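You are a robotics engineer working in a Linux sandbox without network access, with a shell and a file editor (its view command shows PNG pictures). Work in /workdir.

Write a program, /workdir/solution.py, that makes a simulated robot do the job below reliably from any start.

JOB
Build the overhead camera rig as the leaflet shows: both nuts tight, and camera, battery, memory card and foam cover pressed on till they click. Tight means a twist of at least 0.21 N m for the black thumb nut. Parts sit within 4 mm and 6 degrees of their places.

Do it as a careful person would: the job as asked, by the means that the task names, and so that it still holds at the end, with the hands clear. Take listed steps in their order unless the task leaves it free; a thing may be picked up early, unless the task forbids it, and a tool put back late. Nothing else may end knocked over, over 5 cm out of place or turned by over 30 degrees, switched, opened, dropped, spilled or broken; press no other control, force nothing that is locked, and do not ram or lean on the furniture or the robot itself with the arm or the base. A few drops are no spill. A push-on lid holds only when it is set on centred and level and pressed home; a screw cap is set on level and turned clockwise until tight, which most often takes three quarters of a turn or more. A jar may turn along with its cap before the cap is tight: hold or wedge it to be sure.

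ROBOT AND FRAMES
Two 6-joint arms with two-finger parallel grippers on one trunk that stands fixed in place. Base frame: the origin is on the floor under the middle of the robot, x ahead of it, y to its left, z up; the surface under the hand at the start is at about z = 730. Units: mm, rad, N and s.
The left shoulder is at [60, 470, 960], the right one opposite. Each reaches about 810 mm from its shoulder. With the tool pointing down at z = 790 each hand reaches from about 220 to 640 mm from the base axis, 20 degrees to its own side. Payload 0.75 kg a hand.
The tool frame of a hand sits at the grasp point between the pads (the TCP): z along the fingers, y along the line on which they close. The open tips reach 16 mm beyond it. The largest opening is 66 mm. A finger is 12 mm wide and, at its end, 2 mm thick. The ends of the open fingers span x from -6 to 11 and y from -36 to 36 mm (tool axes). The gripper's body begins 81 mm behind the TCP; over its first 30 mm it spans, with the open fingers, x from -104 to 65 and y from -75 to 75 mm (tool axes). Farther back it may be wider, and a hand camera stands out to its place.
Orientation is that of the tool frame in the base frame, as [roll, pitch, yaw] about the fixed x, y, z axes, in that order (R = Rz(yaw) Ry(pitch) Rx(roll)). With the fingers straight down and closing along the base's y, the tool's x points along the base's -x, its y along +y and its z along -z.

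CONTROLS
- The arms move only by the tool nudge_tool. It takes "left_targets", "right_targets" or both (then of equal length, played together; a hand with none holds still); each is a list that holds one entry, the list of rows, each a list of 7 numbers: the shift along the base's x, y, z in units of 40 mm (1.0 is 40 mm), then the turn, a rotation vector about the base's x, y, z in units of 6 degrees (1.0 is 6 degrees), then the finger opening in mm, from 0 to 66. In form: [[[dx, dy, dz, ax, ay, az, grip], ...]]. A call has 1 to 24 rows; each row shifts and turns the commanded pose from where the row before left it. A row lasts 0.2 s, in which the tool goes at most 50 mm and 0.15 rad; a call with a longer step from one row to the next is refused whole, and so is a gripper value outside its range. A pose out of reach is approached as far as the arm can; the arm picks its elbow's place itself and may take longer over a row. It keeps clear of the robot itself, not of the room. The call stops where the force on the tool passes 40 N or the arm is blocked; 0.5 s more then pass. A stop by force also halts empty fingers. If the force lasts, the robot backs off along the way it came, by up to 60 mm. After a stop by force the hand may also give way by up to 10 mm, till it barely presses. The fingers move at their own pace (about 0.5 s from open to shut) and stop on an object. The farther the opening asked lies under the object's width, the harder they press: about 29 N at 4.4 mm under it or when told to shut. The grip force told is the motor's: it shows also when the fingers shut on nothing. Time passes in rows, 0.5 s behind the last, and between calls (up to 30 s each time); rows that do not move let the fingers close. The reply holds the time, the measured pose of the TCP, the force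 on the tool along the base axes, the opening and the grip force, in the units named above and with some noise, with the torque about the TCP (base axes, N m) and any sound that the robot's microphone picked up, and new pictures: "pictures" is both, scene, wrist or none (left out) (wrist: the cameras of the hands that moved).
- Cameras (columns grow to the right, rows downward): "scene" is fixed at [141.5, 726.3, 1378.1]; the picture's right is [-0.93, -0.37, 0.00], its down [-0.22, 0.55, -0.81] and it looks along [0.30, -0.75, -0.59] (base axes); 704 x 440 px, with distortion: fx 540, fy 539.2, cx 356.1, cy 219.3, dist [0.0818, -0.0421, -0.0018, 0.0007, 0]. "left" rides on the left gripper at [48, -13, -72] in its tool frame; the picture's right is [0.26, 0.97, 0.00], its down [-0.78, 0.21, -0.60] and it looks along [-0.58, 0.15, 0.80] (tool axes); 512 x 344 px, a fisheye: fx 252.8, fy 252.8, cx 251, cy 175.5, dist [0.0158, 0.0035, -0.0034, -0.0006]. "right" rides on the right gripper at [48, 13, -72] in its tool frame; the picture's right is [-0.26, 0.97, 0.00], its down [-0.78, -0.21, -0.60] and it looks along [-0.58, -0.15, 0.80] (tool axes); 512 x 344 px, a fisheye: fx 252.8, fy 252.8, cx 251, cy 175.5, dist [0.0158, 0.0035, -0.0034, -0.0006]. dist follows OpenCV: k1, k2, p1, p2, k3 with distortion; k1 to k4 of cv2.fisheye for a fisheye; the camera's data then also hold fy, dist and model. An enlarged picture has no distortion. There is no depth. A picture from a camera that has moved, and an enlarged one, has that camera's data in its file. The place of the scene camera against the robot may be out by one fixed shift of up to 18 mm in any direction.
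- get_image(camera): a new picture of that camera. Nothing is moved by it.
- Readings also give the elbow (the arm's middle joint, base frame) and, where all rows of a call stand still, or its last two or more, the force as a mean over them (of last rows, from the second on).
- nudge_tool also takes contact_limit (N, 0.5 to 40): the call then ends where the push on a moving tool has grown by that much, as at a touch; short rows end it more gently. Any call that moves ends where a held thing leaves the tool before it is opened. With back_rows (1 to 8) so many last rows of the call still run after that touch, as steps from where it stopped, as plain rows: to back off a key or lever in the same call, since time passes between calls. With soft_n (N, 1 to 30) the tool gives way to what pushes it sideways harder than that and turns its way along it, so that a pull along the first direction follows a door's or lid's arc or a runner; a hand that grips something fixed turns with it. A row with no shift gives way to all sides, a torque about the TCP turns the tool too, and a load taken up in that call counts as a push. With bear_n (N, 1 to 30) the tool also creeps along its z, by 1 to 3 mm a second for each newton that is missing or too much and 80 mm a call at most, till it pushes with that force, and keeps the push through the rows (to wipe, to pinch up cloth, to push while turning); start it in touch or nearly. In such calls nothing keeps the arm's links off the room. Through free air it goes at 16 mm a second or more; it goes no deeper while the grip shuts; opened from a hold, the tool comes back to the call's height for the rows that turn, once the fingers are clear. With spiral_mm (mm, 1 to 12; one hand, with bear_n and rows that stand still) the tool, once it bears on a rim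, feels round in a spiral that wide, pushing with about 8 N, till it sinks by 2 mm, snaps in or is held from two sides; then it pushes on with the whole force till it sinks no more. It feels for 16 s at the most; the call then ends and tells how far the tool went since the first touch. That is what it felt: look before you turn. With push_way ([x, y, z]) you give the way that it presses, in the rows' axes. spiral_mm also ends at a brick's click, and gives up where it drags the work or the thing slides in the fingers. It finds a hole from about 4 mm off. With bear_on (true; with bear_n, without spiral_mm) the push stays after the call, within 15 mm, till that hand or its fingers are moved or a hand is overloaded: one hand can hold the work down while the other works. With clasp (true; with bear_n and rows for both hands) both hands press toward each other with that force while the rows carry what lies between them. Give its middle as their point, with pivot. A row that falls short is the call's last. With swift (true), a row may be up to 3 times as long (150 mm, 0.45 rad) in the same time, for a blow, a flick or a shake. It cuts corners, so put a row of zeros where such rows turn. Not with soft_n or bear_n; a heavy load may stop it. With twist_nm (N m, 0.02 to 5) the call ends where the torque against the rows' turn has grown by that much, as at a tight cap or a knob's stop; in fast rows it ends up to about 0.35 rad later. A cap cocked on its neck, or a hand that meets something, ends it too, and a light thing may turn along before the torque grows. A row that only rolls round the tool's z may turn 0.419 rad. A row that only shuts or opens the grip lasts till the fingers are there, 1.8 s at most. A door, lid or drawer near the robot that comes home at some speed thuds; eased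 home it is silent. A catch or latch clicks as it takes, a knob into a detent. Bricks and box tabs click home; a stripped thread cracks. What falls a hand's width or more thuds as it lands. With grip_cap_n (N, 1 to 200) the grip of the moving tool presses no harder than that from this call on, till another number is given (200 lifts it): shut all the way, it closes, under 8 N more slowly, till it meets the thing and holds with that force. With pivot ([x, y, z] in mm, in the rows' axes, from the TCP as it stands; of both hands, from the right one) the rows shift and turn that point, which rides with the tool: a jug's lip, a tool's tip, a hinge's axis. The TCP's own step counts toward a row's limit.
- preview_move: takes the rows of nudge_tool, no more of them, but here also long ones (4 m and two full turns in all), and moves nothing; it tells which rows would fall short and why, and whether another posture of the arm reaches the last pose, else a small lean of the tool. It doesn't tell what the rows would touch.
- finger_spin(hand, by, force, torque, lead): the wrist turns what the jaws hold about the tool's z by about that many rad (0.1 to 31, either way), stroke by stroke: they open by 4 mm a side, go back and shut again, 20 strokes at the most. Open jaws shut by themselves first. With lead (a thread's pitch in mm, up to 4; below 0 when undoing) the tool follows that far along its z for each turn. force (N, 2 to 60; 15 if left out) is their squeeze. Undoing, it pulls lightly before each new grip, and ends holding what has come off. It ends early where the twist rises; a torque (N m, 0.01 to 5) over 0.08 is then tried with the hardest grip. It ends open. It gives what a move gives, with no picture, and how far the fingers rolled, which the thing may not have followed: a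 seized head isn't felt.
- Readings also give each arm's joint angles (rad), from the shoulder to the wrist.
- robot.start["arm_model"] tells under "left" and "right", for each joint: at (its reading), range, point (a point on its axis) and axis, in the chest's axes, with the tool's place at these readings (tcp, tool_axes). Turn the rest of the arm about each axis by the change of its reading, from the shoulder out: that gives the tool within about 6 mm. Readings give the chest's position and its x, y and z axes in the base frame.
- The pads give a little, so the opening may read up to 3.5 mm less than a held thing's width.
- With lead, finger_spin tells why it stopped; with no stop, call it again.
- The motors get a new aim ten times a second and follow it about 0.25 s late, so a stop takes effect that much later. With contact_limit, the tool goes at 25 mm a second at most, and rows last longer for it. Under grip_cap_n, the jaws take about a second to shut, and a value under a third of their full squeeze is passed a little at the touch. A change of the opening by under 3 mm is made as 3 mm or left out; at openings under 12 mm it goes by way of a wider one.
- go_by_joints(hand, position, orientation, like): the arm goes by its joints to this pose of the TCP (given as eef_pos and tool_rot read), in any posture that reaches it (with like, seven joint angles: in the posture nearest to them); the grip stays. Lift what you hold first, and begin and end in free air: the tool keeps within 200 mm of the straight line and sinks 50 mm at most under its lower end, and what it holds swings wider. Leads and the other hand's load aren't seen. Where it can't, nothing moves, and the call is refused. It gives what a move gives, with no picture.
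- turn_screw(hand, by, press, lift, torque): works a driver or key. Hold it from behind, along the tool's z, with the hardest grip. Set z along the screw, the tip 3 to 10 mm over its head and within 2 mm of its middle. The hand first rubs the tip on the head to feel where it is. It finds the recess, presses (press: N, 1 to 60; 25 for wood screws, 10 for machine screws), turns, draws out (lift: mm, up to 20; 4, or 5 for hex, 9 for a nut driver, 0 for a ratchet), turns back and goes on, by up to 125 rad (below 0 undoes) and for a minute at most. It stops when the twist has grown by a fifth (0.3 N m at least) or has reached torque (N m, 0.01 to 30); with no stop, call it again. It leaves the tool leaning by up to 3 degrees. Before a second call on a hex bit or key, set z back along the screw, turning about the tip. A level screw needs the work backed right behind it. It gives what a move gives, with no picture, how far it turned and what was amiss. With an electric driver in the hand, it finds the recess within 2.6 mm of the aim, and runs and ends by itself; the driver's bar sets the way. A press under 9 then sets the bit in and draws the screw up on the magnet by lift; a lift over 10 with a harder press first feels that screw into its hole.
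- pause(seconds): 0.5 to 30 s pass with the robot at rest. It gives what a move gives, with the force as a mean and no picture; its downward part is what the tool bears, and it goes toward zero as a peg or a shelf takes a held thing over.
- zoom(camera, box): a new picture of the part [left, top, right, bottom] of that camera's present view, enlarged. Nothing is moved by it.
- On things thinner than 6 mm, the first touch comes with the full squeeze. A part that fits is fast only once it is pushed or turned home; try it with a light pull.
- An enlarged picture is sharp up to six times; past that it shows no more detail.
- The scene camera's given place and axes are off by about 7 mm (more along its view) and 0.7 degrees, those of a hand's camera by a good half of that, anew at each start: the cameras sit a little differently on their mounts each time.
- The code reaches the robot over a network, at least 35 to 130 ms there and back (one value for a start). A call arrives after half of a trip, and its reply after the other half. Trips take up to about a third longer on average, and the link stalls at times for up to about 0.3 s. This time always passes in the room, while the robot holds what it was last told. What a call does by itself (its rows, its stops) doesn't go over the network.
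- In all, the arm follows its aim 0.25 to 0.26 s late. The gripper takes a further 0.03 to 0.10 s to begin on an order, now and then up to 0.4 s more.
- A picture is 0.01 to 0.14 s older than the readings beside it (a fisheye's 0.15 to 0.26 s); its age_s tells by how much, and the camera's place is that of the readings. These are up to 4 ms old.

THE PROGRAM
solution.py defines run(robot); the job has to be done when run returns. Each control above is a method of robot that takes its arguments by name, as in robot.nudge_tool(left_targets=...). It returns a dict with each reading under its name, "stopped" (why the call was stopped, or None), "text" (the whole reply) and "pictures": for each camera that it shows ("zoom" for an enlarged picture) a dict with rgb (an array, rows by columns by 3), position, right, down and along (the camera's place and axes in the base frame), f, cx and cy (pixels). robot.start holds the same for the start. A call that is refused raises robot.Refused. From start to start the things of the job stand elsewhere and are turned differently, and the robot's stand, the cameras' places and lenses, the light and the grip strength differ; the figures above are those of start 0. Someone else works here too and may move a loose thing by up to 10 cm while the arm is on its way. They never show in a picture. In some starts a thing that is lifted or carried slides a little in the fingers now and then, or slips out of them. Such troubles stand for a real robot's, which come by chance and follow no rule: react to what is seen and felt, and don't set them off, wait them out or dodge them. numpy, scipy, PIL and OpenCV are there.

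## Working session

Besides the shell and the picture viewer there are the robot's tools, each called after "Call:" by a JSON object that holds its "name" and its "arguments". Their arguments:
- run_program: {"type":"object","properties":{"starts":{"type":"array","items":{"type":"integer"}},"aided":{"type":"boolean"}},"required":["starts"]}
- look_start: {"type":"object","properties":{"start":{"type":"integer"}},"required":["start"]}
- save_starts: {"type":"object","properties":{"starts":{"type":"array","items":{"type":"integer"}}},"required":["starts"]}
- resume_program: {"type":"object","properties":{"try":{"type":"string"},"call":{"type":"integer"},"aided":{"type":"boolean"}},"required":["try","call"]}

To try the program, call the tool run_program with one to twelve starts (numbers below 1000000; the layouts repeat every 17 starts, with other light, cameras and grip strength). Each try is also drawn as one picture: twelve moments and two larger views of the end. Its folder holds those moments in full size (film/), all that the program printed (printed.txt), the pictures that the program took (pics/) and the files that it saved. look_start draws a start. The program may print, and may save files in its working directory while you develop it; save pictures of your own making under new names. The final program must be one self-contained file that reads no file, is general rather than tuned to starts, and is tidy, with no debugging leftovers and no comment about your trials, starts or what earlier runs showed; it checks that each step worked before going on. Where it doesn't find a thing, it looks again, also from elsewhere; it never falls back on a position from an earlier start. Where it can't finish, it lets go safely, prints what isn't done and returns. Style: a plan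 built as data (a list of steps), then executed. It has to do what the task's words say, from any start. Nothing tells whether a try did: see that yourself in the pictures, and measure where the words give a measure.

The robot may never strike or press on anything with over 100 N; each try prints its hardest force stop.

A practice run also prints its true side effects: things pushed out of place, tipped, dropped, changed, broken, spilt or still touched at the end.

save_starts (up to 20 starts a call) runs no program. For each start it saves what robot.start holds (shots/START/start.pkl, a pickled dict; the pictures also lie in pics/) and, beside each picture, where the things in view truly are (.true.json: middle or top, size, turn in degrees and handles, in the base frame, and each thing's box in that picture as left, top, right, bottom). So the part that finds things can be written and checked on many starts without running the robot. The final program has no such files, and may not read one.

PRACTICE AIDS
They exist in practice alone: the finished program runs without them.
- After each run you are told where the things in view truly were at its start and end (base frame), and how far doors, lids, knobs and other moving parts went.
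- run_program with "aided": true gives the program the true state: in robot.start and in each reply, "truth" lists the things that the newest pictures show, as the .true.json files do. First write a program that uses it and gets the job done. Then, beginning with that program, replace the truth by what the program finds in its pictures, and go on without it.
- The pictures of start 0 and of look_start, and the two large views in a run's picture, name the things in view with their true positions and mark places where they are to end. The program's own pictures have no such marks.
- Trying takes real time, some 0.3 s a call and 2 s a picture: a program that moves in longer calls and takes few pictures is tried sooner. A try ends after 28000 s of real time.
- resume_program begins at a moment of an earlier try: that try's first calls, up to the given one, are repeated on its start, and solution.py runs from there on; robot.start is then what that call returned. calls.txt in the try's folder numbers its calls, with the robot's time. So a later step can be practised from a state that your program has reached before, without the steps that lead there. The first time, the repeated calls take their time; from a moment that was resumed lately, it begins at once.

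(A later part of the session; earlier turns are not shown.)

```bash
cd /workdir && cat src/a_geom.py src/b_mesh.py src/c_pic.py
```

```text
import itertools
from collections import namedtuple

import cv2
import numpy as np
from scipy.sparse.csgraph import dijkstra
from scipy.spatial.transform import Rotation

cv2.setNumThreads(1)


# ---------------------------------------------------------------- poses (4 x 4 matrices, mm)

def pose(p=(0, 0, 0), R=None):
    p = np.asarray(p, float)
    T = np.tile(np.eye(4), p.shape[:-1] + (1, 1))
    T[..., :3, 3] = p
    if R is not None:
        T[..., :3, :3] = R
    return T


def shift(x=0.0, y=0.0, z=0.0):
    return pose(np.stack(np.broadcast_arrays(x, y, z), -1))


def turn(axis, degrees):
    """A turn about the x, y or z axis, or an array of such turns."""
    i = 'xyz'.index(axis)
    j, k = (i + 1) % 3, (i + 2) % 3
    c, s = np.cos(np.radians(degrees)), np.sin(np.radians(degrees))
    T = np.zeros(np.shape(degrees) + (4, 4))
    T[..., i, i] = T[..., 3, 3] = 1
    T[..., j, j], T[..., j, k], T[..., k, j], T[..., k, k] = c, -s, s, c
    return T


def inv(T):
    return np.linalg.inv(T)


def carry(T, points):
    return np.asarray(points, float) @ T[:3, :3].T + T[:3, 3]


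def rotation(vector):
    return cv2.Rodrigues(np.array(vector, float))[0]


def rotvec(R):
    return Rotation.from_matrix(R[:3, :3]).as_rotvec()


def moved(T, d):
    """T shifted by d[:3] and turned about its own origin by the rotation vector d[3:]."""
    return pose(T[:3, 3] + d[:3], rotation(d[3:]) @ T[:3, :3])


def gap(A, B):
    """The six numbers d for which moved(A, d) is B."""
    return np.r_[B[:3, 3] - A[:3, 3], rotvec(B[:3, :3] @ A[:3, :3].T)]


def yaw_of(T):
    return np.degrees(np.arctan2(T[1, 0] - T[0, 1], T[0, 0] + T[1, 1]))


def lean_of(T):
    return np.degrees(np.arccos(np.clip(T[2, 2], -1, 1)))


def upright(T):
    return pose(T[:3, 3]) @ turn('z', yaw_of(T))


def norm(v, axis=None):
    return np.linalg.norm(v, axis=axis)


def unit(v):
    v = np.asarray(v, float)
    return v / (np.linalg.norm(v, axis=-1, keepdims=True) + 1e-12)


SAME = np.eye(4)
DOWN = turn('y', 180)


# ---------------------------------------------------------------- shapes

def rect(sx, sy, z, x=0.0, y=0.0):
    return np.array([(x + a * sx / 2, y + b * sy / 2, z) for a, b in ((1, 1), (-1, 1), (-1, -1), (1, -1))])


def circle(r, z, x=0.0, y=0.0, n=32):
    a = np.arange(n) * 2 * np.pi / n
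    r = r * (1 + (np.pi / n) ** 2 / 3)
    return np.c_[x + r * np.cos(a), y + r * np.sin(a), np.full(n, float(z))]


def box(sx, sy, z0, z1, x=0.0, y=0.0):
    return [rect(0, 0, z0, x, y), rect(sx, sy, z0, x, y), rect(sx, sy, z1, x, y), rect(0, 0, z1, x, y)]


def stack(*levels, x=0.0, y=0.0):
    """Rectangles (sx, sy, z), listed from the bottom up the outside and then down the inside."""
    return [rect(sx, sy, z, x, y) for sx, sy, z in levels]


def lathe(*levels, x=0.0, y=0.0, n=32):
    """Circles (r, z), listed from the bottom up the outside and then down the inside."""
    return [circle(r, z, x, y, n) for r, z in levels]


class Shape:
    """A body made of lofts (lists of rings): its triangles, and sample points on its edges."""

    def __init__(self, *lofts, spacing=1.0):
        self.lofts = [np.array(loft, float) for loft in lofts]
        triangles, edges = [], []
        for v in self.lofts:
            w = np.roll(v, -1, 1)
            normal = np.cross(w[1:] - v[:-1], v[1:] - w[:-1])
            normal = unit(normal)
            triangles += [np.stack(t, 2).reshape(-1, 3, 3) for t in ((v[:-1], w[:-1], w[1:]), (v[:-1], w[1:], v[1:]))]
            before = np.concatenate([normal[-1:] if np.allclose(v[0], v[-1]) else -normal[:1], normal])
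            after = np.concatenate([normal, -normal[-1:]])
            last = len(v) - np.allclose(v[0], v[-1])
            edges.append(np.stack([v, w, before, after], 2)[:last].reshape(-1, 4, 3))
            edges.append(np.stack([v[:-1], v[1:], np.roll(normal, 1, 1), normal], 2).reshape(-1, 4, 3))
        t = np.concatenate(triangles)
        self.triangles = t[norm(np.cross(t[:, 1] - t[:, 0], t[:, 2] - t[:, 0]), 1) > 1e-6]
        e = np.concatenate(edges)
        length, bend = norm(e[:, 1] - e[:, 0], 1), (e[:, 2] * e[:, 3]).sum(1)
        keep = (length > 0.3) & (bend < 0.9995)
        e, length, bend = e[keep], length[keep], bend[keep]
        count = np.ceil(length / spacing - 0.013).astype(int)
        k = np.repeat(np.arange(len(e)), count)
        along = (np.arange(len(k)) - np.repeat(np.cumsum(count) - count, count) + 0.5) / count[k]
        self.tangent = unit(e[k, 1] - e[k, 0])
        self.points = e[k, 0] + along[:, None] * (e[k, 1] - e[k, 0])
        self.sides = e[k, 2:]
        self.sharp = bend[k] < 0.88
        corners = self.triangles.reshape(-1, 3)
        self.low, self.high = corners.min(0), corners.max(0)
        self.centre = (self.low + self.high) / 2
        self.corners = np.array(list(itertools.product(*zip(self.low, self.high))))


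def hidden(points, triangles, slack=0.6):
    """Which points lie behind any of the triangles, all in the camera's frame."""
    a, b, c = triangles[:, 0], triangles[:, 1], triangles[:, 2]
    planes = np.stack([np.cross(b, c), np.cross(c, a), np.cross(a, b)])
    volume = (planes[0] * a).sum(1)
    front = volume < -1e-6
    planes = (planes[:, front] / volume[front, None]).astype(np.float32)
    nearer = (points - slack * unit(points)).astype(np.float32)
    u, v, w = (nearer @ p.T for p in planes)
    return ((np.minimum(np.minimum(u, v), w) > 1e-5) & (u + v + w > 1)).any(1)


# ---------------------------------------------------------------- blocks (convex bodies of 8 corners)

BLOCK_FACES = np.array([(0, 2, 1), (0, 3, 2), (4, 5, 6), (4, 6, 7)]
                       + [t for i, j in ((0, 1), (1, 2), (2, 3), (3, 0)) for t in ((i, j, j + 4), (i, j + 4, i + 4))])
BLOCK_EDGES = np.array([(1, -1, -1, 1, 1, -1, -1, 1), (1, 1, -1, -1, 1, 1, -1, -1), (-1, -1, -1, -1, 1, 1, 1, 1)], np.float32)
NO_BLOCKS = np.zeros((0, 8, 3))
FAR = 30.0


def block(sx, sy, z0, z1, x=0.0, y=0.0):
    return np.r_[rect(sx, sy, z0, x, y), rect(sx, sy, z1, x, y)]


def span(x0, x1, y0, y1, z0, z1):
    return block(x1 - x0, y1 - y0, z0, z1, (x0 + x1) / 2, (y0 + y1) / 2)


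def spread_blocks(poses, blocks):
    """The blocks (b, 8, 3) at each of the poses (n, 4, 4), as (n, b, 8, 3)."""
    return blocks @ poses[:, None, :3, :3].swapaxes(-1, -2) + poses[:, None, None, :3, 3]


def clearance(moving, fixed):
    """For each set of moving blocks a lower bound, FAR at most, of its distance from the fixed ones."""
    moving, fixed = moving.astype(np.float32), fixed.astype(np.float32)
    result = np.full(len(moving), FAR, np.float32)
    if not len(moving) or not len(fixed):
        return result
    low, high, bottom, top = moving.min(2), moving.max(2), fixed.min(1), fixed.max(1)
    apart = np.full(low.shape[:2] + (len(fixed),), -np.inf, np.float32)
    for c in range(3):
        apart = np.maximum(apart, np.maximum(low[:, :, None, c] - top[:, c], bottom[:, c] - high[:, :, None, c]))
    pairs = np.argwhere(apart < FAR)
    for first in range(0, len(pairs), 8000):
        i, j, k = pairs[first:first + 8000].T
        a, b = moving[i, j], fixed[k]
        edges = np.concatenate([BLOCK_EDGES @ a, BLOCK_EDGES @ b], 1)
        one, other = np.triu_indices(6, 1)
        axes = np.cross(edges[:, one], edges[:, other])
        axes /= np.sqrt((axes ** 2).sum(2, keepdims=True)) + 1e-3
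        along = np.ascontiguousarray((np.concatenate([a, b], 1) @ axes.swapaxes(1, 2)).swapaxes(0, 1))
        pa, pb = along[:8], along[8:]
        parted = np.maximum(pa.min(0) - pb.max(0), pb.min(0) - pa.max(0)).max(1)
        np.minimum.at(result, i, np.maximum(parted, apart[i, j, k]))
    return result


# ---------------------------------------------------------------- fitting shapes to pictures

FAINT_EDGE = 2.0
GAMMA = 2.2
DIRECTIONS = 8
NOISE = np.random.default_rng(0).standard_normal((1200, 6))

# A fitted pose, the share of its outline that lies on edges, the points of that outline, and what
# the picture alone says of the pose: the information matrix and the gradient of its likelihood.
Fit = namedtuple('Fit', 'T score points information pull', defaults=(0.0, (), None, None))


def clearness(step):
    return step ** 2 / (step ** 2 + FAINT_EDGE ** 2)


class Picture:
    """An undistorted picture. Poses here are in the camera's frame: x right, y down, z along."""

    def __init__(self, data):
        self.rgb = np.ascontiguousarray(data['rgb'])
        self.f, self.middle = data['f'], np.array([data['cx'], data['cy']])
        self.size = np.array(self.rgb.shape[1::-1])
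        self.tone = cv2.GaussianBlur(np.sqrt(self.rgb.astype(np.float32) + 12) * 16, (0, 0), 0.8)
        self.light = cv2.GaussianBlur((self.rgb / np.float32(255)) ** GAMMA, (0, 0), 0.7)
        self.screens = np.zeros((0, 3, 3))
        self.maps = None

    def project(self, points):
        return self.f * points[..., :2] / np.maximum(points[..., 2:], 1.0) + self.middle

    def rays(self, pixels):
        xy = (np.asarray(pixels, float) - self.middle) / self.f
        return np.concatenate([xy, np.ones_like(xy[..., :1])], -1)

    def inside(self, pixels, margin=3):
        return ((pixels > margin) & (pixels < self.size - 1 - margin)).all(-1)

    def sample(self, image, pixels):
        flat = pixels.reshape(len(pixels), -1, 2).astype(np.float32)
        values = cv2.remap(image, flat, None, cv2.INTER_LINEAR, borderMode=cv2.BORDER_REPLICATE)
        return values.reshape(pixels.shape[:-1] + image.shape[2:])

    def outline(self, shape, T, most=500, screened=True):
        """Indices of the shape's edge points that show in the picture."""
        eye = inv(T)[:3, 3]
        facing = np.einsum('nij,nj->ni', shape.sides, unit(eye - shape.points))
        front = facing > 0
        edge = (front[:, 0] != front[:, 1]) | (shape.sharp & (facing.min(1) > 0.03))
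        points = carry(T, shape.points)
        k = np.flatnonzero(edge & (points[:, 2] > 15) & self.inside(self.project(points)))
        if len(k) > 2 * most:
            k = k[np.linspace(0, len(k) - 1, 2 * most).astype(int)]
        k = k[~hidden(points[k], carry(T, shape.triangles))]
        if screened and len(self.screens):
            k = k[~hidden(points[k], self.screens, 1.5)]
        return k[np.linspace(0, len(k) - 1, min(most, len(k))).astype(int)]

    def linearise(self, shape, T, k):
        """Pixels and normals of edge points, and how far they move across their edge as T moves."""
        P, along = carry(T, shape.points[k]), shape.tangent[k] @ T[:3, :3].T
        plane = np.cross(P, along)
        plane /= norm(plane[:, :2], 1)[:, None] + 1e-9
        pull = plane * (self.f / P[:, 2:])
        return self.project(P), plane[:, :2], np.c_[pull, np.cross(P - T[:3, 3], pull)]

    def profiles(self, pixels, normals, reach):
        """Across each edge, at whole pixels from -reach to reach: where an edge lies, and how clear it is."""
        steps = np.arange(-reach - 2, reach + 3)[None, :, None, None]
        aside = np.array([-2.0, 0, 2])[None, None, :, None]
        n = normals[:, None, None]
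        light = self.sample(self.light, pixels[:, None, None] + steps * n + aside * n[..., ::-1] * (1, -1)).mean(2)
        tone = np.sqrt(255 * light ** (1 / GAMMA) + 12) * 16
        g = norm(light[:, 2:] - light[:, :-2], 2)
        left, mid, right = g[:, :-2], g[:, 1:-1], g[:, 2:]
        offset = np.arange(-reach, reach + 1) + np.clip(
            (right - left) / (2 * np.maximum(2 * mid - left - right, 1e-9)), -0.5, 0.5)
        step = norm(tone[:, 3:-1] - tone[:, 1:-3], 2) / 2
        return offset, step * ((mid >= left) & (mid >= right))

    def edges_near(self, pixels, normals, reach):
        """For each point the offset of the likeliest edge within reach, and how clear it is (0 to 1)."""
        offset, step = self.profiles(pixels, normals, int(np.ceil(reach)))
        clear = clearness(step)
        best = np.argmax(clear * step ** 0.25 * np.exp(-(offset / reach) ** 2), 1)
        rows = np.arange(len(step))
        return offset[rows, best], clear[rows, best]

    def edge_maps(self):
        """At half size, for each direction: how near each pixel is to an edge of that direction."""
        if self.maps is None:
            small = cv2.resize(self.tone, None, fx=0.5, fy=0.5, interpolation=cv2.INTER_AREA)
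            gx, gy = (cv2.Sobel(small, -1, *order, scale=1 / 8) for order in ((1, 0), (0, 1)))
            xx, xy, yy = (cv2.transform(p, np.ones((1, 3))) for p in (gx * gx, gx * gy, gy * gy))
            total = xx + yy
            self.maps = []
            for a in np.arange(DIRECTIONS) * np.pi / DIRECTIONS:
                step = (round(np.sin(a)), round(np.cos(a)))
                ridge = (total >= np.roll(total, step, (0, 1))) & (total >= np.roll(total, (-step[0], -step[1]), (0, 1)))
                match = ((xx - yy) * np.float32(np.cos(2 * a)) + xy * np.float32(2 * np.sin(2 * a))) / (total + 2 * FAINT_EDGE ** 2)
                self.maps.append(cv2.GaussianBlur(cv2.dilate(np.maximum(match, 0) ** 2 * ridge, None), (0, 0), 0.8))
        return self.maps

    def slide(self, shape, T, reach, count=3):
        """The best few poses, with their scores, that T takes when its outline slides over the picture."""
        k = self.outline(shape, T, 130)
        if len(k) < 12:
            return []
        pixels, normals, _ = self.linearise(shape, T, k)
        way = np.round(np.arctan2(normals[:, 1], normals[:, 0]) / np.pi * DIRECTIONS).astype(int) % DIRECTIONS
        r, maps = int(reach / 2) + 1, self.edge_maps()
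        height, width = maps[0].shape
        total = np.zeros((2 * r + 1, 2 * r + 1), np.float32)
        for (u, v), i in zip(np.round(pixels / 2 - 0.25).astype(int), way):
            top, left = max(v - r, 0), max(u - r, 0)
            patch = maps[i][top:min(v + r + 1, height), left:min(u + r + 1, width)]
            total[top - v + r:top - v + r + patch.shape[0], left - u + r:left - u + r + patch.shape[1]] += patch
        far = np.hypot(*np.mgrid[-r:r + 1, -r:r + 1]) / r
        total = total / len(k) - 0.06 * far ** 2
        peaks = np.argwhere(total >= cv2.dilate(total, np.ones((5, 5), np.uint8)))
        peaks = peaks[np.argsort(-total[peaks[:, 0], peaks[:, 1]])[:count]]
        step = 2 * carry(T, shape.points[k])[:, 2].mean() / self.f
        found = []
        for v, u in peaks:
            found.append((total[v, u], shift((u - r) * step, (v - r) * step) @ T))
        return found

    def settle(self, shape, T, prior, spread, reach):
        """Improve T by random trials and then by least squares; spread is the covariance of the prior pose."""
        weight = np.linalg.inv(spread)
        k = self.outline(shape, T, 350)
        if len(k) < 12:
            return Fit(T)
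        if reach > 3:
            pixels, normals, J = self.linearise(shape, T, k[::2])
            clear = clearness(self.profiles(pixels, normals, int(reach))[1])
            place = np.arange(-int(reach), int(reach) + 1)
            fine = np.arange(-2 * int(reach) - 6, 2 * int(reach) + 7) / 2
            start, mean = gap(prior, T), np.zeros(6)
            cover = np.linalg.inv(weight + J.T @ J / len(J) / (reach / 3.5) ** 2)
            for blur in (1.8, 1.4, 1.1, 0.9):
                table = (clear[:, None, :] * np.exp(-0.5 * ((fine[:, None] - place) / blur) ** 2)).max(2)
                trials = mean + NOISE @ np.linalg.cholesky(cover).T
                trials[0] = mean
                index = np.clip(np.rint(2 * (trials @ J.T) - 2 * fine[0]), 0, len(fine) - 1).astype(np.intp)
                off = trials + start
                score = table.ravel()[index + np.arange(len(J)) * len(fine)].mean(1) - 0.004 * ((off @ weight) * off).sum(1)
                best = trials[np.argsort(-score)[:40]]
                mean, cover = best[:10].mean(0), 0.25 * cover + np.cov(best.T)
            T = moved(T, mean)
            k = self.outline(shape, T, 450)
            if len(k) < 12:
                return Fit(T)
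        for near, tight in ((3, 1.5), (2.5, 1.0), (2, 0.7), (2, 0.6), (2, 0.5)):
            pixels, normals, J = self.linearise(shape, T, k)
            offset, clear = self.edges_near(pixels, normals, near)
            start, d = gap(prior, T), np.zeros(6)
            for _ in range(3):
                w = clear / (1 + ((offset - J @ d) / tight) ** 2) ** 2 * min(1.0, 120 / len(k))
                information = J.T @ (w[:, None] * J)
                d = np.linalg.solve(information + weight, J.T @ (w * offset) - weight @ start)
            T = moved(T, d)
        match = clear * np.exp(-0.5 * ((offset - J @ d) / 0.9) ** 2)
        return Fit(T, match.mean(), carry(T, shape.points[k]), information, J.T @ (w * (offset - J @ d)))

    def fit(self, shape, prior, spread, starts=None):
        """The pose of the shape near prior that fits the picture best."""
        k = self.outline(shape, prior, 60)
        if len(k) < 8:
            return Fit(prior)
        J = self.linearise(shape, prior, k)[2]
        reach = float(np.clip(3 * np.sqrt(np.percentile(((J @ spread) * J).sum(1), 80)), 4, 150))
        if starts is None:
            starts = [T for _, T in self.slide(shape, prior, reach)] if reach > 7 else [prior]
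        fits = [self.settle(shape, T, prior, spread, min(reach, 10)) for T in starts]
        weight = np.linalg.inv(spread)
        return max(fits, key=lambda fit: fit.score - 0.004 * gap(prior, fit.T) @ weight @ gap(prior, fit.T), default=Fit(prior))


def spread_of(T, mm, degrees, about=None):
    """Covariance of a pose T that may be off by so much along and about its own axes."""
    R = T[:3, :3]
    A = np.zeros((6, 6))
    A[:3, :3], A[3:, 3:] = R * mm, R * np.radians(degrees)
    if about is not None:
        A[:3, 3:] = np.cross(A[3:, 3:].T, T[:3, 3] - about).T
    return A @ A.T
```

```bash
cd /workdir && cat src/d_parts.py src/e_belief.py
```

```text
# ---------------------------------------------------------------- the kit
# Each part has its origin in the middle of its underside and stands as it does in the finished rig.

TILTS = np.arange(-180, 180, 7.5)
Grip = namedtuple('Grip', 'point across width cost', defaults=(0.0,))


class Kind:
    """A part's outline, the blocks that bound it, its colour, how it may be gripped, and how many
    turns about its upright axis leave it alike."""

    def __init__(self, shape, blocks, colour, grips=(), turns=1):
        self.shape, self.blocks, self.colour = shape, np.array(blocks), colour
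        self.alike = turn('z', np.arange(turns) * 360 / turns)
        self.round = turns > 4
        grasps = [(shift(*grip.point) @ turn('z', grip.across - 90 + flip) @ turn('y', -tilt) @ DOWN, grip.width, grip.cost)
                  for grip in grips for flip in ((0, 180) if turns == 1 else (0,)) for tilt in TILTS]
        self.grasps, self.widths, self.costs = (np.array([g[i] for g in grasps]) for i in range(3))


def mark(sx, sy, z, x=0.0, y=0.0):
    """The outline of a flat rectangle on a level face."""
    return stack((sx, sy, z + 0.02), (sx - 0.02, sy - 0.02, z + 0.02), x=x, y=y)


def ring(r, z, y=0.0, n=32):
    """The outline of a flat circle on a level face."""
    return lathe((r, z + 0.02), (r - 0.01, z + 0.02), y=y, n=n)


SIDES = (1, -1)
POST_Y = 150

BOARD = Kind(Shape(box(385, 780, -12, 0), spacing=5), [block(385, 780, -12, 0)], 'cream')

FOOT = Kind(
    Shape(box(122.7, 343.2, 0, 10),
          *[stack((36, 36, 10), (36, 36, 55), (21, 21, 55), (21, 21, 10), y=s * POST_Y) for s in SIDES],
          lathe((45.75, 10.01), (42.75, 10.01), n=48), box(30, 3, 10, 10.01), box(3, 30, 10, 10.01), spacing=1.5),
    [block(124, 344, 0, 10)] + [block(36, 36, 10, 55, y=s * POST_Y) for s in SIDES], 'dark',
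    [Grip((0, POST_Y, 42), across, 36) for across in (0, 90, 180, 270)], turns=2)

POST = Kind(
    Shape(stack((0, 0, 0), (14, 14, 0), (20, 20, 3), (20, 20, 182), (14, 14, 185), (0, 0, 185)),
          lathe((4, 185), (4, 203), (1.2, 214), (0, 214), n=16)),
    [block(20, 20, 0, 185), block(8, 8, 185, 214)], 'grey',
    [Grip((0, 0, z), 90, 20, abs(z - 120) / 100) for z in (60, 90, 120, 145, 170)], turns=4)

SLEEVE = Kind(
    Shape(stack((30, 30, 0), (30, 30, 36), (21.4, 21.4, 36), (21.4, 21.4, 0), (30, 30, 0))),
    [block(30, 30, 0, 36)], 'red',
    [Grip((0, 0, z), 90, 30, cost) for z, cost in ((20, 0), (25, 0.2))], turns=4)

PANEL = Kind(
    Shape(stack((30, 30, 0), (30, 30, 50), (21.35, 21.35, 50), (21.35, 21.35, 0), (30, 30, 0)),
          box(22.85, 58, 0, 50, x=26.4), *[box(8.9, 3.75, 0, 50, x=42.3, y=s * 27.1) for s in SIDES],
          *[box(4.05, 4, 0, 50, x=44.7, y=s * 23.25) for s in SIDES]),
    [block(30, 30, 0, 50), block(23, 58, 0, 50, x=26.4)] + [block(9, 7.5, 0, 50, x=42.3, y=s * 25.2) for s in SIDES], 'dark',
    [Grip((26, 0, z), 90, 58, 0.6) for z in (30, 38)] + [Grip((-3, 0, z), 90, 30, 0.3) for z in (30, 38)])

DIFFUSER = Kind(
    Shape(stack((0, 0, 0), (1.2, 40, 0), (4, 48, 4), (4, 48, 60), (1.2, 40, 64), (0, 0, 64))),
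    [block(4, 48, 0, 64)], 'white',
    [Grip((0, y, z), 0, 4, abs(y) / 30) for y in (-14, 0, 14) for z in (30, 45, 58)], turns=2)

MIC_Y = -95
BRIDGE = Kind(
    Shape(box(71.8, 79.1, 0, 7.9), ring(23.6, 7.9), *[box(35.75, 128.4, 0, 7.9, y=s * 103.8) for s in SIDES],
          *[box(53.7, 4, 7.9, 11.5, x=7.65, y=s * 31.5) for s in SIDES], box(5, 59, 7.9, 11.5, x=32),
          lathe((13.5, 7.9), (13.5, 26), (10.4, 26), (10.4, 7.9), y=MIC_Y),
          *[ring(4.95, 7.9, s * POST_Y, 16) for s in SIDES]),
    [block(36, 336, 0, 8), block(72, 79, 0, 11), block(25, 25, 8, 26, y=MIC_Y)], 'blue',
    [Grip((0, y, 4), 0, 36, abs(y) / 50) for y in (-56, 56)])

NUT = Kind(
    Shape(lathe((4.2, 0), (13.3, 0), (14.6, 2.5), (14.6, 13.5), (13.3, 16), (4.2, 16), (4.2, 0))),
    [block(27, 27, 0, 16)], 'dark',
    [Grip((0, 0, z), 90, 30, cost) for z, cost in ((14, 0), (17, 0.2), (20, 0.5))], turns=24)

LENS = Kind(
    Shape(box(55.4, 55.4, 46.6, 54), lathe((0, 0), (20, 0), (20, 46.6)), box(12, 15.8, 46.6, 54, x=-33.7),
          lathe((16.8, 54), (16.8, 59.8), (15, 62), (0, 62)), ring(11.85, 62)),
    [block(37, 37, 0, 46), block(56, 56, 46, 54), block(31, 31, 54, 62), block(12, 16, 46, 54, x=-34)], 'dark',
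    [Grip((0, 0, z), 90, 56, cost) for z, cost in ((53, 0), (57, 0.2))])

CARD_Y, BATTERY_Y = 36, -28.2
CAMERA = Kind(
    Shape(box(55.7, 96, 0, 42), mark(31.8, 5.5, 42, y=CARD_Y), mark(37.85, 19.75, 42, y=BATTERY_Y),
          mark(44.4, 40.3, 42, y=7.2)),
    [block(56, 96, 0, 42)], 'grey',
    [Grip((0, y, z), 0, 56, abs(y) / 30 + (z - 24) / 30) for y in (-16, 0, 16) for z in (24, 32)])

CARD = Kind(
    Shape(box(29.9, 3.8, 0, 38)), [block(30, 4, 0, 38)], 'yellow',
    [Grip((0, 0, z), 90, 4, cost) for z, cost in ((30, 0), (34, 0.2), (38, 0.5))], turns=2)

BATTERY = Kind(
    Shape(box(35.9, 17.9, 0, 42)), [block(36, 18, 0, 42)], 'green',
    [Grip((0, 0, z), 90, 18, cost) for z, cost in ((32, 0), (37, 0.2), (41, 0.5))], turns=2)

MIC = Kind(
    Shape(lathe((0, 0), (7, 0), (9, 3), (9, 72.5), (7, 76), (0, 76))), [block(17, 17, 0, 76)], 'grey',
    [Grip((0, 0, z), 90, 18) for z in (48, 60)], turns=24)

FOAM = Kind(
    Shape(lathe((0, 0), (15, 0), (17, 3), (17, 28), (13, 35), (6, 38), (0, 38))), [block(31, 31, 0, 38)], 'orange',
    [Grip((0, 0, z), 90, 34, cost) for z, cost in ((20, 0), (25, 0.2))], turns=24)

POST_RACK = Kind(Shape(box(50, 130, 0, 30)), [block(50, 130, 0, 30)], 'brown', turns=2)
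DIFFUSER_RACK = Kind(Shape(box(76, 82, 0, 18)), [block(76, 82, 0, 18)], 'brown', turns=2)
TRAY = Kind(Shape(box(56, 144, 0, 18)), [block(56, 144, 0, 18)], 'brown')


# ---------------------------------------------------------------- what is believed: one Kalman filter

class Belief:
    """The joint covariance of all frames; each frame keeps its own estimate."""

    def __init__(self):
        self.frames, self.P = [], np.zeros((0, 0))

    def add(self, frame, size):
        self.frames.append(frame)
        self.P = np.pad(self.P, (0, size))
        return slice(len(self.P) - size, len(self.P))

    def forget(self, slot):
        self.P[slot], self.P[:, slot] = 0, 0

    def jacobian(self, frame, point):
        """How a point that rides on the frame shifts and turns with each estimated number."""
        J = np.zeros((6, len(self.P)))
        while frame is not None:
            J[:, frame.slot] = frame.effect(point)
            frame = frame.parent
        return J

    def relative(self, thing, viewer, point=None):
        """The same for the thing as seen from the viewer, in the viewer's axes."""
        point = thing.T[:3, 3] if point is None else point
        J = self.jacobian(thing, point) - self.jacobian(viewer, point)
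        return (viewer.T[:3, :3].T @ J.reshape(2, 3, -1)).reshape(6, -1)

    def spread(self, thing, viewer, point=None):
        H = self.relative(thing, viewer, point)
        return H @ self.P @ H.T + np.diag([1e-4] * 3 + [1e-8] * 3)

    def update(self, thing, viewer, seen, information, pull, blur):
        """Take in that the thing's pose was seen so; blur is the covariance of what the fit cannot know."""
        H = self.relative(thing, viewer)
        surprise = gap(inv(viewer.T) @ thing.T, seen)
        PH = self.P @ H.T
        gain = PH @ np.linalg.inv(np.eye(6) + information @ (H @ PH + blur))
        step = gain @ (information @ surprise + pull)
        self.P -= gain @ information @ PH.T
        self.P = (self.P + self.P.T) / 2
        for frame in self.frames:
            frame.correct(step[frame.slot])


class Frame:
    """A frame whose pose in its parent is estimated."""

    def __init__(self, belief, parent=None, local=SAME):
        self.belief, self.parent, self.local = belief, parent, local
        self.slot = belief.add(self, 6)

    @property
    def T(self):
        return self.local if self.parent is None else self.parent.T @ self.local

    def effect(self, point):
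        T = self.T
        J = np.zeros((6, 6))
        J[:3, :3] = J[3:, 3:] = T[:3, :3]
        J[:3, 3:] = np.cross(T[:3, :3].T, point - T[:3, 3]).T
        return J

    def correct(self, step):
        self.local = self.local @ moved(SAME, step)

    def doubt(self, mm, degrees, axes=None, about=None):
        """The frame may have moved by so much along and about the given axes (its own if left out)."""
        T = self.T
        axes = T if axes is None else axes
        own = pose(R=T[:3, :3].T @ axes[:3, :3])
        about = None if about is None else carry(inv(T), about)
        self.belief.P[self.slot, self.slot] += spread_of(own, np.array(mm), np.array(degrees), about)

    def put(self, parent, T, mm, degrees, axes=None, about=None):
        """The frame now rides on the parent and lies at T, give or take so much."""
        self.parent, self.local = parent, T if parent is None else inv(parent.T) @ T
        self.belief.forget(self.slot)
        self.doubt(mm, degrees, axes, about)

    def rides_on(self, frame):
        return self is frame or (isinstance(self.parent, Frame) and self.parent.rides_on(frame)) or self.parent is frame


class Thing(Frame):
    """A part or a rack. known tells whether it has been found, built whether it is in its place in the rig."""

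    def __init__(self, belief, name, kind):
        super().__init__(belief)
        self.name, self.kind = name, kind
        self.known = self.built = False

    @property
    def blocks(self):
        return carry(self.T, self.kind.blocks)

    @property
    def centre(self):
        return carry(self.T, self.kind.shape.centre)
```

```bash
cd /workdir && cat src/f_hand.py src/g_cell.py
```

```text
# ---------------------------------------------------------------- the arms

UPPER_ARM, FOREARM, TOOL = np.array([59.55, 0, 300.0]), 300.0, 199.7
STRAIGHT = np.arctan2(UPPER_ARM[0], UPPER_ARM[2])
LOWEST = np.array([-3.0, -1.7, STRAIGHT + 0.12, -2.98, -1.7, -2.98])
HIGHEST = np.array([3.0, 1.15, 2.95, 2.98, 1.95, 2.98])
PLAY = np.array([3.0, 13.3, 7.0, 2.5, 3.0, 3.0]) / 1000
SLACK = np.array([0.8, 1.2, 1.2, 2.0, 2.0, 2.0]) / 1000
STILL = np.array([0.4, 0.4, 0.6, 1.5, 1.2, 3.0]) / 1000
WIDEST = 66.0

# Sections of a finger (z, x from, x to, inner and outer y beyond half the opening) and the gripper's body.
FINGER = ((-77, -20, 20, 7, 27), (-54, -28, 27, 7, 27), (-32, -19.5, 18.5, 4.5, 24.5), (-8, -10.5, 13.5, 2.2, 13.2),
          (16, -2, 9.5, -0.1, 1.9))
GRIPPER = [span(-22, 22, -79, 79, -106, -75), span(-38, 34, -60, 60, -108, -92), span(-40, 20, -35, 35, -142, -104),
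           span(-108, -38, -30, 30, -145, -97), span(-34, 34, -34, 34, -230, -140)]
UPPER_BLOCKS = np.array([span(-45, 95, -55, 55, 90, 345)])
FORE_BLOCKS = np.array([span(-42, 42, -45, 45, -30, 310)])


def finger_rings(sections, opening, side):
    rings = np.array([[(x1, opening / 2 + outer, z), (x0, opening / 2 + outer, z), (x0, opening / 2 + inner, z),
                       (x1, opening / 2 + inner, z)] for z, x0, x1, inner, outer in sections])
    return rings if side > 0 else (rings * (1, -1, 1))[:, ::-1]


def finger_blocks(opening, thicker=0.0):
    sections = np.array(FINGER) + thicker * np.array([0, -1, 1, -0.5, 1])
    sections[-1, 0] += thicker
    return np.array([np.r_[a, b] for side in SIDES
                     for rings in [finger_rings(sections, opening, side)] for a, b in zip(rings, rings[1:])])


def finger_shape(opening):
    """The outline of the fingers' ends."""
    sections = ((-25, -15.9, 16.27, 4.2, 20.4), (16, -1.34, 8.69, -0.1, 1.62))
    return Shape(*[list(rings) + [np.tile(rings[-1].mean(0), (4, 1))]
                   for rings in (finger_rings(sections, opening, side) for side in SIDES)], spacing=0.5)


def joint_frames(shoulder, q):
    """The frames of the six joints and of the tool, for one set of angles or for many."""
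    a = np.moveaxis(np.degrees(q), -1, 0)
    steps = (pose(shoulder) @ turn('z', a[0]), turn('y', a[1]), pose(UPPER_ARM) @ turn('y', a[2]),
             shift(z=FOREARM) @ turn('z', a[3]), turn('y', a[4]), turn('z', a[5]), shift(z=TOOL))
    return list(itertools.accumulate(steps, np.matmul))


def joint_effect(frames, point):
    """How a point that rides on the tool shifts and turns with each joint."""
    axes = np.array([T[:3, i] for T, i in zip(frames, (2, 1, 1, 2, 1, 2))])
    return np.r_[np.cross(axes, point - np.array([T[:3, 3] for T in frames[:6]])).T, axes.T]


def wrapped(angles):
    return (angles + np.pi) % (2 * np.pi) - np.pi


def solve(shoulder, T):
    """Joint angles for tool poses, with the wrist bent either way: shape (..., 2, 6). Out of reach, the arm is straight."""
    wrist = T[..., :3, 3] - TOOL * T[..., :3, 2] - shoulder
    upper = norm(UPPER_ARM)
    bend = np.arccos(np.clip(((wrist ** 2).sum(-1) - upper ** 2 - FOREARM ** 2) / (2 * upper * FOREARM), -1, 1))
    waist = np.arctan2(wrist[..., 1], wrist[..., 0])
    lift = (np.arctan2(np.hypot(wrist[..., 0], wrist[..., 1]), wrist[..., 2])
            - np.arctan2(FOREARM * np.sin(bend), upper + FOREARM * np.cos(bend)))
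    M = turn('y', -np.degrees(lift + bend)) @ turn('z', -np.degrees(waist)) @ T
    q = np.stack([waist, lift - STRAIGHT, bend + STRAIGHT, np.arctan2(M[..., 1, 2], M[..., 0, 2]),
                  np.arccos(np.clip(M[..., 2, 2], -1, 1)), np.arctan2(M[..., 2, 1], -M[..., 2, 0])], -1)
    return np.stack([q, wrapped(q * (1, 1, 1, 1, -1, 1) + (0, 0, 0, np.pi, 0, np.pi))], -2)


def nearest(both, q):
    """Of the two solutions the one nearer to q, continued past the half turn if that is nearer."""
    both = q + wrapped(both - q)
    second = np.abs(both[..., 1, :] - q).sum(-1) < np.abs(both[..., 0, :] - q).sum(-1)
    return np.where(second[..., None], both[..., 1, :], both[..., 0, :])


def strain(q):
    """How awkward each posture is: infinite where it is out of reach or too near a singular one."""
    bend, wrist = np.maximum(q[..., 2] - STRAIGHT, 0.01), np.maximum(np.abs(q[..., 4]), 0.01)
    room = np.minimum(q - LOWEST, HIGHEST - q)
    cost = 0.5 * (0.5 / bend) ** 3 + 0.5 * (0.35 / wrist) ** 2 + 0.5 * np.exp(-np.abs(room) / 0.12).sum(-1)
    return np.where((bend > 0.27) & (wrist > 0.18) & (room > 0).all(-1), cost + 0.05 * np.abs(q[..., 3]), np.inf)


def apart(a, b):
    """Roughly how far, in mm, the arm moves between two postures."""
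    return norm((a - b) * (500, 500, 400, 160, 220, 110), -1)


class Hand:
    """An arm. Joint angles are those that the motors read; the true ones differ by estimated offsets."""

    parent = None

    def __init__(self, belief, side, start):
        self.belief, self.side, self.sign = belief, side, 1 if side == 'left' else -1
        self.shoulder = np.array([60.0, 470 * self.sign, 960])
        self.slot = belief.add(self, 15)
        self.errors = np.zeros(15)
        belief.P[self.slot, self.slot] = np.diag(np.r_[[0.035] * 6, SLACK, [2.5] * 3] ** 2)
        self.q = None
        self.read(start)
        self.aim, self.grip = self.pose_read, WIDEST
        self.way, self.bias, self.adrift = np.zeros(6), np.zeros(6), True
        self.holds, self.held_width = None, 0.0
        view = start['pictures'][side]
        self.optics = view['f'], np.array([view['cx'], view['cy']]), np.array(view['dist'])
        self.view_size = np.array(view['rgb'].shape[1::-1])
        axes = Rotation.from_matrix(np.array([view['right'], view['down'], view['along']]).T).as_matrix()
        self.camera = Frame(belief, self, inv(self.pose_read) @ pose(view['position'], axes))
        self.camera.doubt(3.5, 0.4)
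        self.body = np.array(GRIPPER + [block(25, 30, -97, -71, 53, -13 * self.sign)])

    def read(self, reply):
        self.pose_read = pose(reply[self.side + '_eef_pos'],
                              Rotation.from_euler('xyz', reply[self.side + '_tool_rot']).as_matrix())
        self.opening = reply[self.side + '_gripper_width']
        self.force = np.array(reply.get(self.side + '_mean force', reply[self.side + '_ft_force']))
        self.moment = np.array(reply[self.side + '_moment'])
        told = np.delete(reply[self.side + '_joint angles'], 2) * np.array([-self.sign, 1, 1, -self.sign, 1, -self.sign])
        q = nearest(solve(self.shoulder, self.pose_read), told)
        q = q if np.abs(q - told).max() < 0.01 else told
        if self.q is not None:
            self.loosen(np.exp(-np.abs(q - self.q).max() / 0.7))
        self.q = q

    def loosen(self, keep):
        """The part of the offsets that goes with the posture fades as the arm moves."""
        slack, P = np.arange(6, 12) + self.slot.start, self.belief.P
        self.errors[6:12] *= keep
        P[slack] *= keep
        P[:, slack] *= keep
        P[slack, slack] += (1 - keep ** 2) * SLACK ** 2

    def correct(self, step):
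        self.errors = self.errors + step

    def frames(self, q):
        return joint_frames(self.shoulder + self.errors[12:], q + self.errors[:6] + self.errors[6:12])

    def angles(self, T):
        """Both sets of joint readings for true tool poses."""
        return solve(self.shoulder + self.errors[12:], T) - self.errors[:6] - self.errors[6:12]

    @property
    def T(self):
        return self.frames(self.q)[-1]

    def effect(self, point):
        J = joint_effect(self.frames(self.q), point)
        return np.c_[J, J, np.eye(6, 3)]

    def blocks_at(self, qs, opening, load=NO_BLOCKS):
        """The arm's blocks, and those of a load given in the tool's frame, at many joint readings."""
        frames = self.frames(np.reshape(qs, (-1, 6)))
        tool = np.concatenate([finger_blocks(opening), self.body, load])
        return np.concatenate([spread_blocks(frames[6], tool), spread_blocks(frames[1], UPPER_BLOCKS),
                               spread_blocks(frames[2], FORE_BLOCKS)], 1)

    @property
    def load(self):
        return NO_BLOCKS if self.holds is None else carry(self.holds.local, self.holds.kind.blocks)

    @property
    def blocks(self):
        return self.blocks_at(self.q, self.opening)[0]

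    def pixels(self, points):
        """Where points of the camera's frame show in its fisheye picture."""
        f, middle, k = self.optics
        angle = np.arctan2(norm(points[..., :2], -1), points[..., 2])[..., None]
        return middle + f * angle * np.polyval(np.r_[k[::-1], 1], angle ** 2) * unit(points[..., :2])

    def sag(self, q):
        """How far the command has to lie from a joint's reading to bear the arm's weight."""
        frames = joint_frames(self.shoulder, q)
        return joint_effect(frames, frames[-1][:3, 3])[2] * np.array([0, 36, 28, 20, 20, 0]) / 1e6

    def lag(self):
        """The part of the joints' present lag that neither weight nor friction explains."""
        return nearest(solve(self.shoulder, self.aim), self.q) - self.q - self.sag(self.q) - PLAY * self.way

    def commands(self, qs, bias, start):
        """Poses to command, one a row, that lead the joints from start through qs in spite of sag and friction."""
        aims, last = [], self.aim
        for before, q in zip([start, *qs], qs):
            self.way = np.where(np.abs(q - before) > STILL, np.sign(q - before), self.way)
            angles = q + self.sag(q) + PLAY * self.way + bias
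            angles[2] = max(angles[2], STRAIGHT + 0.06)
            aim = joint_frames(self.shoulder, angles)[-1]
            if norm(gap(last, aim)[3:]) < 0.004:
                aim = pose(aim[:3, 3], last[:3, :3])
            aims.append(aim)
            last = aim
        return aims

    def line(self, goal, pace, start=None):
        """Joint readings, one a row, along the straight line to a true tool pose."""
        q = self.q if start is None else start
        T = self.frames(q)[-1]
        d = gap(T, goal)
        count = int(max(norm(d[:3]) / pace, norm(d[3:]) / 0.12)) + 1
        qs = []
        for k in range(1, count + 1):
            q = nearest(self.angles(moved(T, d * k / count)), q)
            qs.append(q)
        return qs

    def sweep(self, start, goal, pace):
        """Joint readings, one a row, along the straight line in joint space."""
        tools = self.frames(np.linspace(start, goal, 6))[-1]
        steps = np.array([gap(a, b) for a, b in zip(tools, tools[1:])])
        count = int(max(5 * norm(steps[:, :3], 1).max() / pace, 5 * norm(steps[:, 3:], 1).max() / 0.135,
                        np.abs(goal - start).max() / 0.2)) + 1
        return list(np.linspace(start, goal, count + 1)[1:])


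# ---------------------------------------------------------------- moving

class Trouble(Exception):
    """Something did not go as planned; the step is to be tried again from a fresh look."""


class Robot:
    """The two arms and the things on the table, and the calls that move the arms."""

    def __init__(self, robot):
        self.robot, self.belief = robot, Belief()
        self.hands = [Hand(self.belief, side, robot.start) for side in ('left', 'right')]
        self.left, self.right = self.hands
        self.things, self.heard = [], ''

    def other(self, hand):
        return self.right if hand is self.left else self.left

    def take(self, reply):
        for hand in self.hands:
            hand.read(reply)
        self.heard += ' '.join(line for line in reply['text'].splitlines() if line.startswith(('sound', 'heard')))
        return reply

    def play(self, aims, hold=0):
        """Command the poses of each hand, one a row, and then keep still for some rows."""
        count = max(map(len, aims.values()))
        tracks = {hand: [hand.aim, *poses] for hand, poses in aims.items()}
        tracks = {hand: track + track[-1:] * (count + 1 - len(track)) for hand, track in tracks.items()}
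        rows = []
        for k in range(count):
            steps = np.array([gap(track[k], track[k + 1]) for track in tracks.values()])
            pieces = int(max(norm(steps[:, :3], 1).max() / 49, norm(steps[:, 3:], 1).max() / 0.148)) + 1
            rows += [steps / pieces] * pieces
        rows = np.array(rows + [np.zeros((len(aims), 6))] * hold)
        rows = np.round(rows / np.r_[[40] * 3, [np.radians(6)] * 3], 7)
        for first in range(0, len(rows), 24):
            reply = self.take(self.robot.nudge_tool(**{
                hand.side + '_targets': [[[*map(float, row), float(hand.grip)] for row in rows[first:first + 24, i]]]
                for i, hand in enumerate(aims)}))
            if reply['stopped']:
                for hand in aims:
                    hand.aim, hand.way, hand.adrift = hand.pose_read, np.zeros(6), True
                raise Trouble('a move was stopped: %s' % reply['stopped'])
        for hand, track in tracks.items():
            hand.aim = track[-1]

    def drive(self, paths, hold=1):
        """Long moves through free air: each hand follows its joint readings, one a row."""
        for hand in paths:
            if hand.adrift:
                self.anchor(hand)
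        self.play({hand: hand.commands(qs, hand.bias, hand.q) for hand, qs in paths.items()}, hold)
        for hand, qs in paths.items():
            if norm(gap(hand.T, hand.frames(qs[-1])[-1])[:3]) > 30 or np.abs(hand.q - qs[-1]).max() > 0.3:
                hand.adrift = True
                raise Trouble('the %s arm did not get where it was sent' % hand.side)
            hand.bias = np.clip(hand.bias + 0.4 * (hand.lag() - hand.bias), -0.04, 0.04)

    def anchor(self, hand):
        """Give the arm an absolute command where it stands, so that its commanded pose is known."""
        aim = joint_frames(hand.shoulder, hand.q + hand.sag(hand.q))[-1]
        try:
            self.take(self.robot.go_by_joints(hand=hand.side, position=aim[:3, 3].tolist(),
                                              orientation=Rotation.from_matrix(aim[:3, :3]).as_euler('xyz').tolist()))
        except self.robot.Refused:
            return
        hand.aim, hand.way, hand.adrift = aim, np.zeros(6), False

    def glide(self, goals, pace=15.0, hold=0):
        """Short straight moves to true tool poses, reckoned from the lag as it is now."""
        aims = {}
        for hand, goal in goals.items():
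            aims[hand] = hand.commands(hand.line(goal, pace), hand.lag(), hand.q)
        self.play(aims, hold)

    def set_grip(self, hand, opening, rows=2):
        hand.grip = float(np.clip(opening, 0, WIDEST))
        self.play({hand: []}, rows)
```

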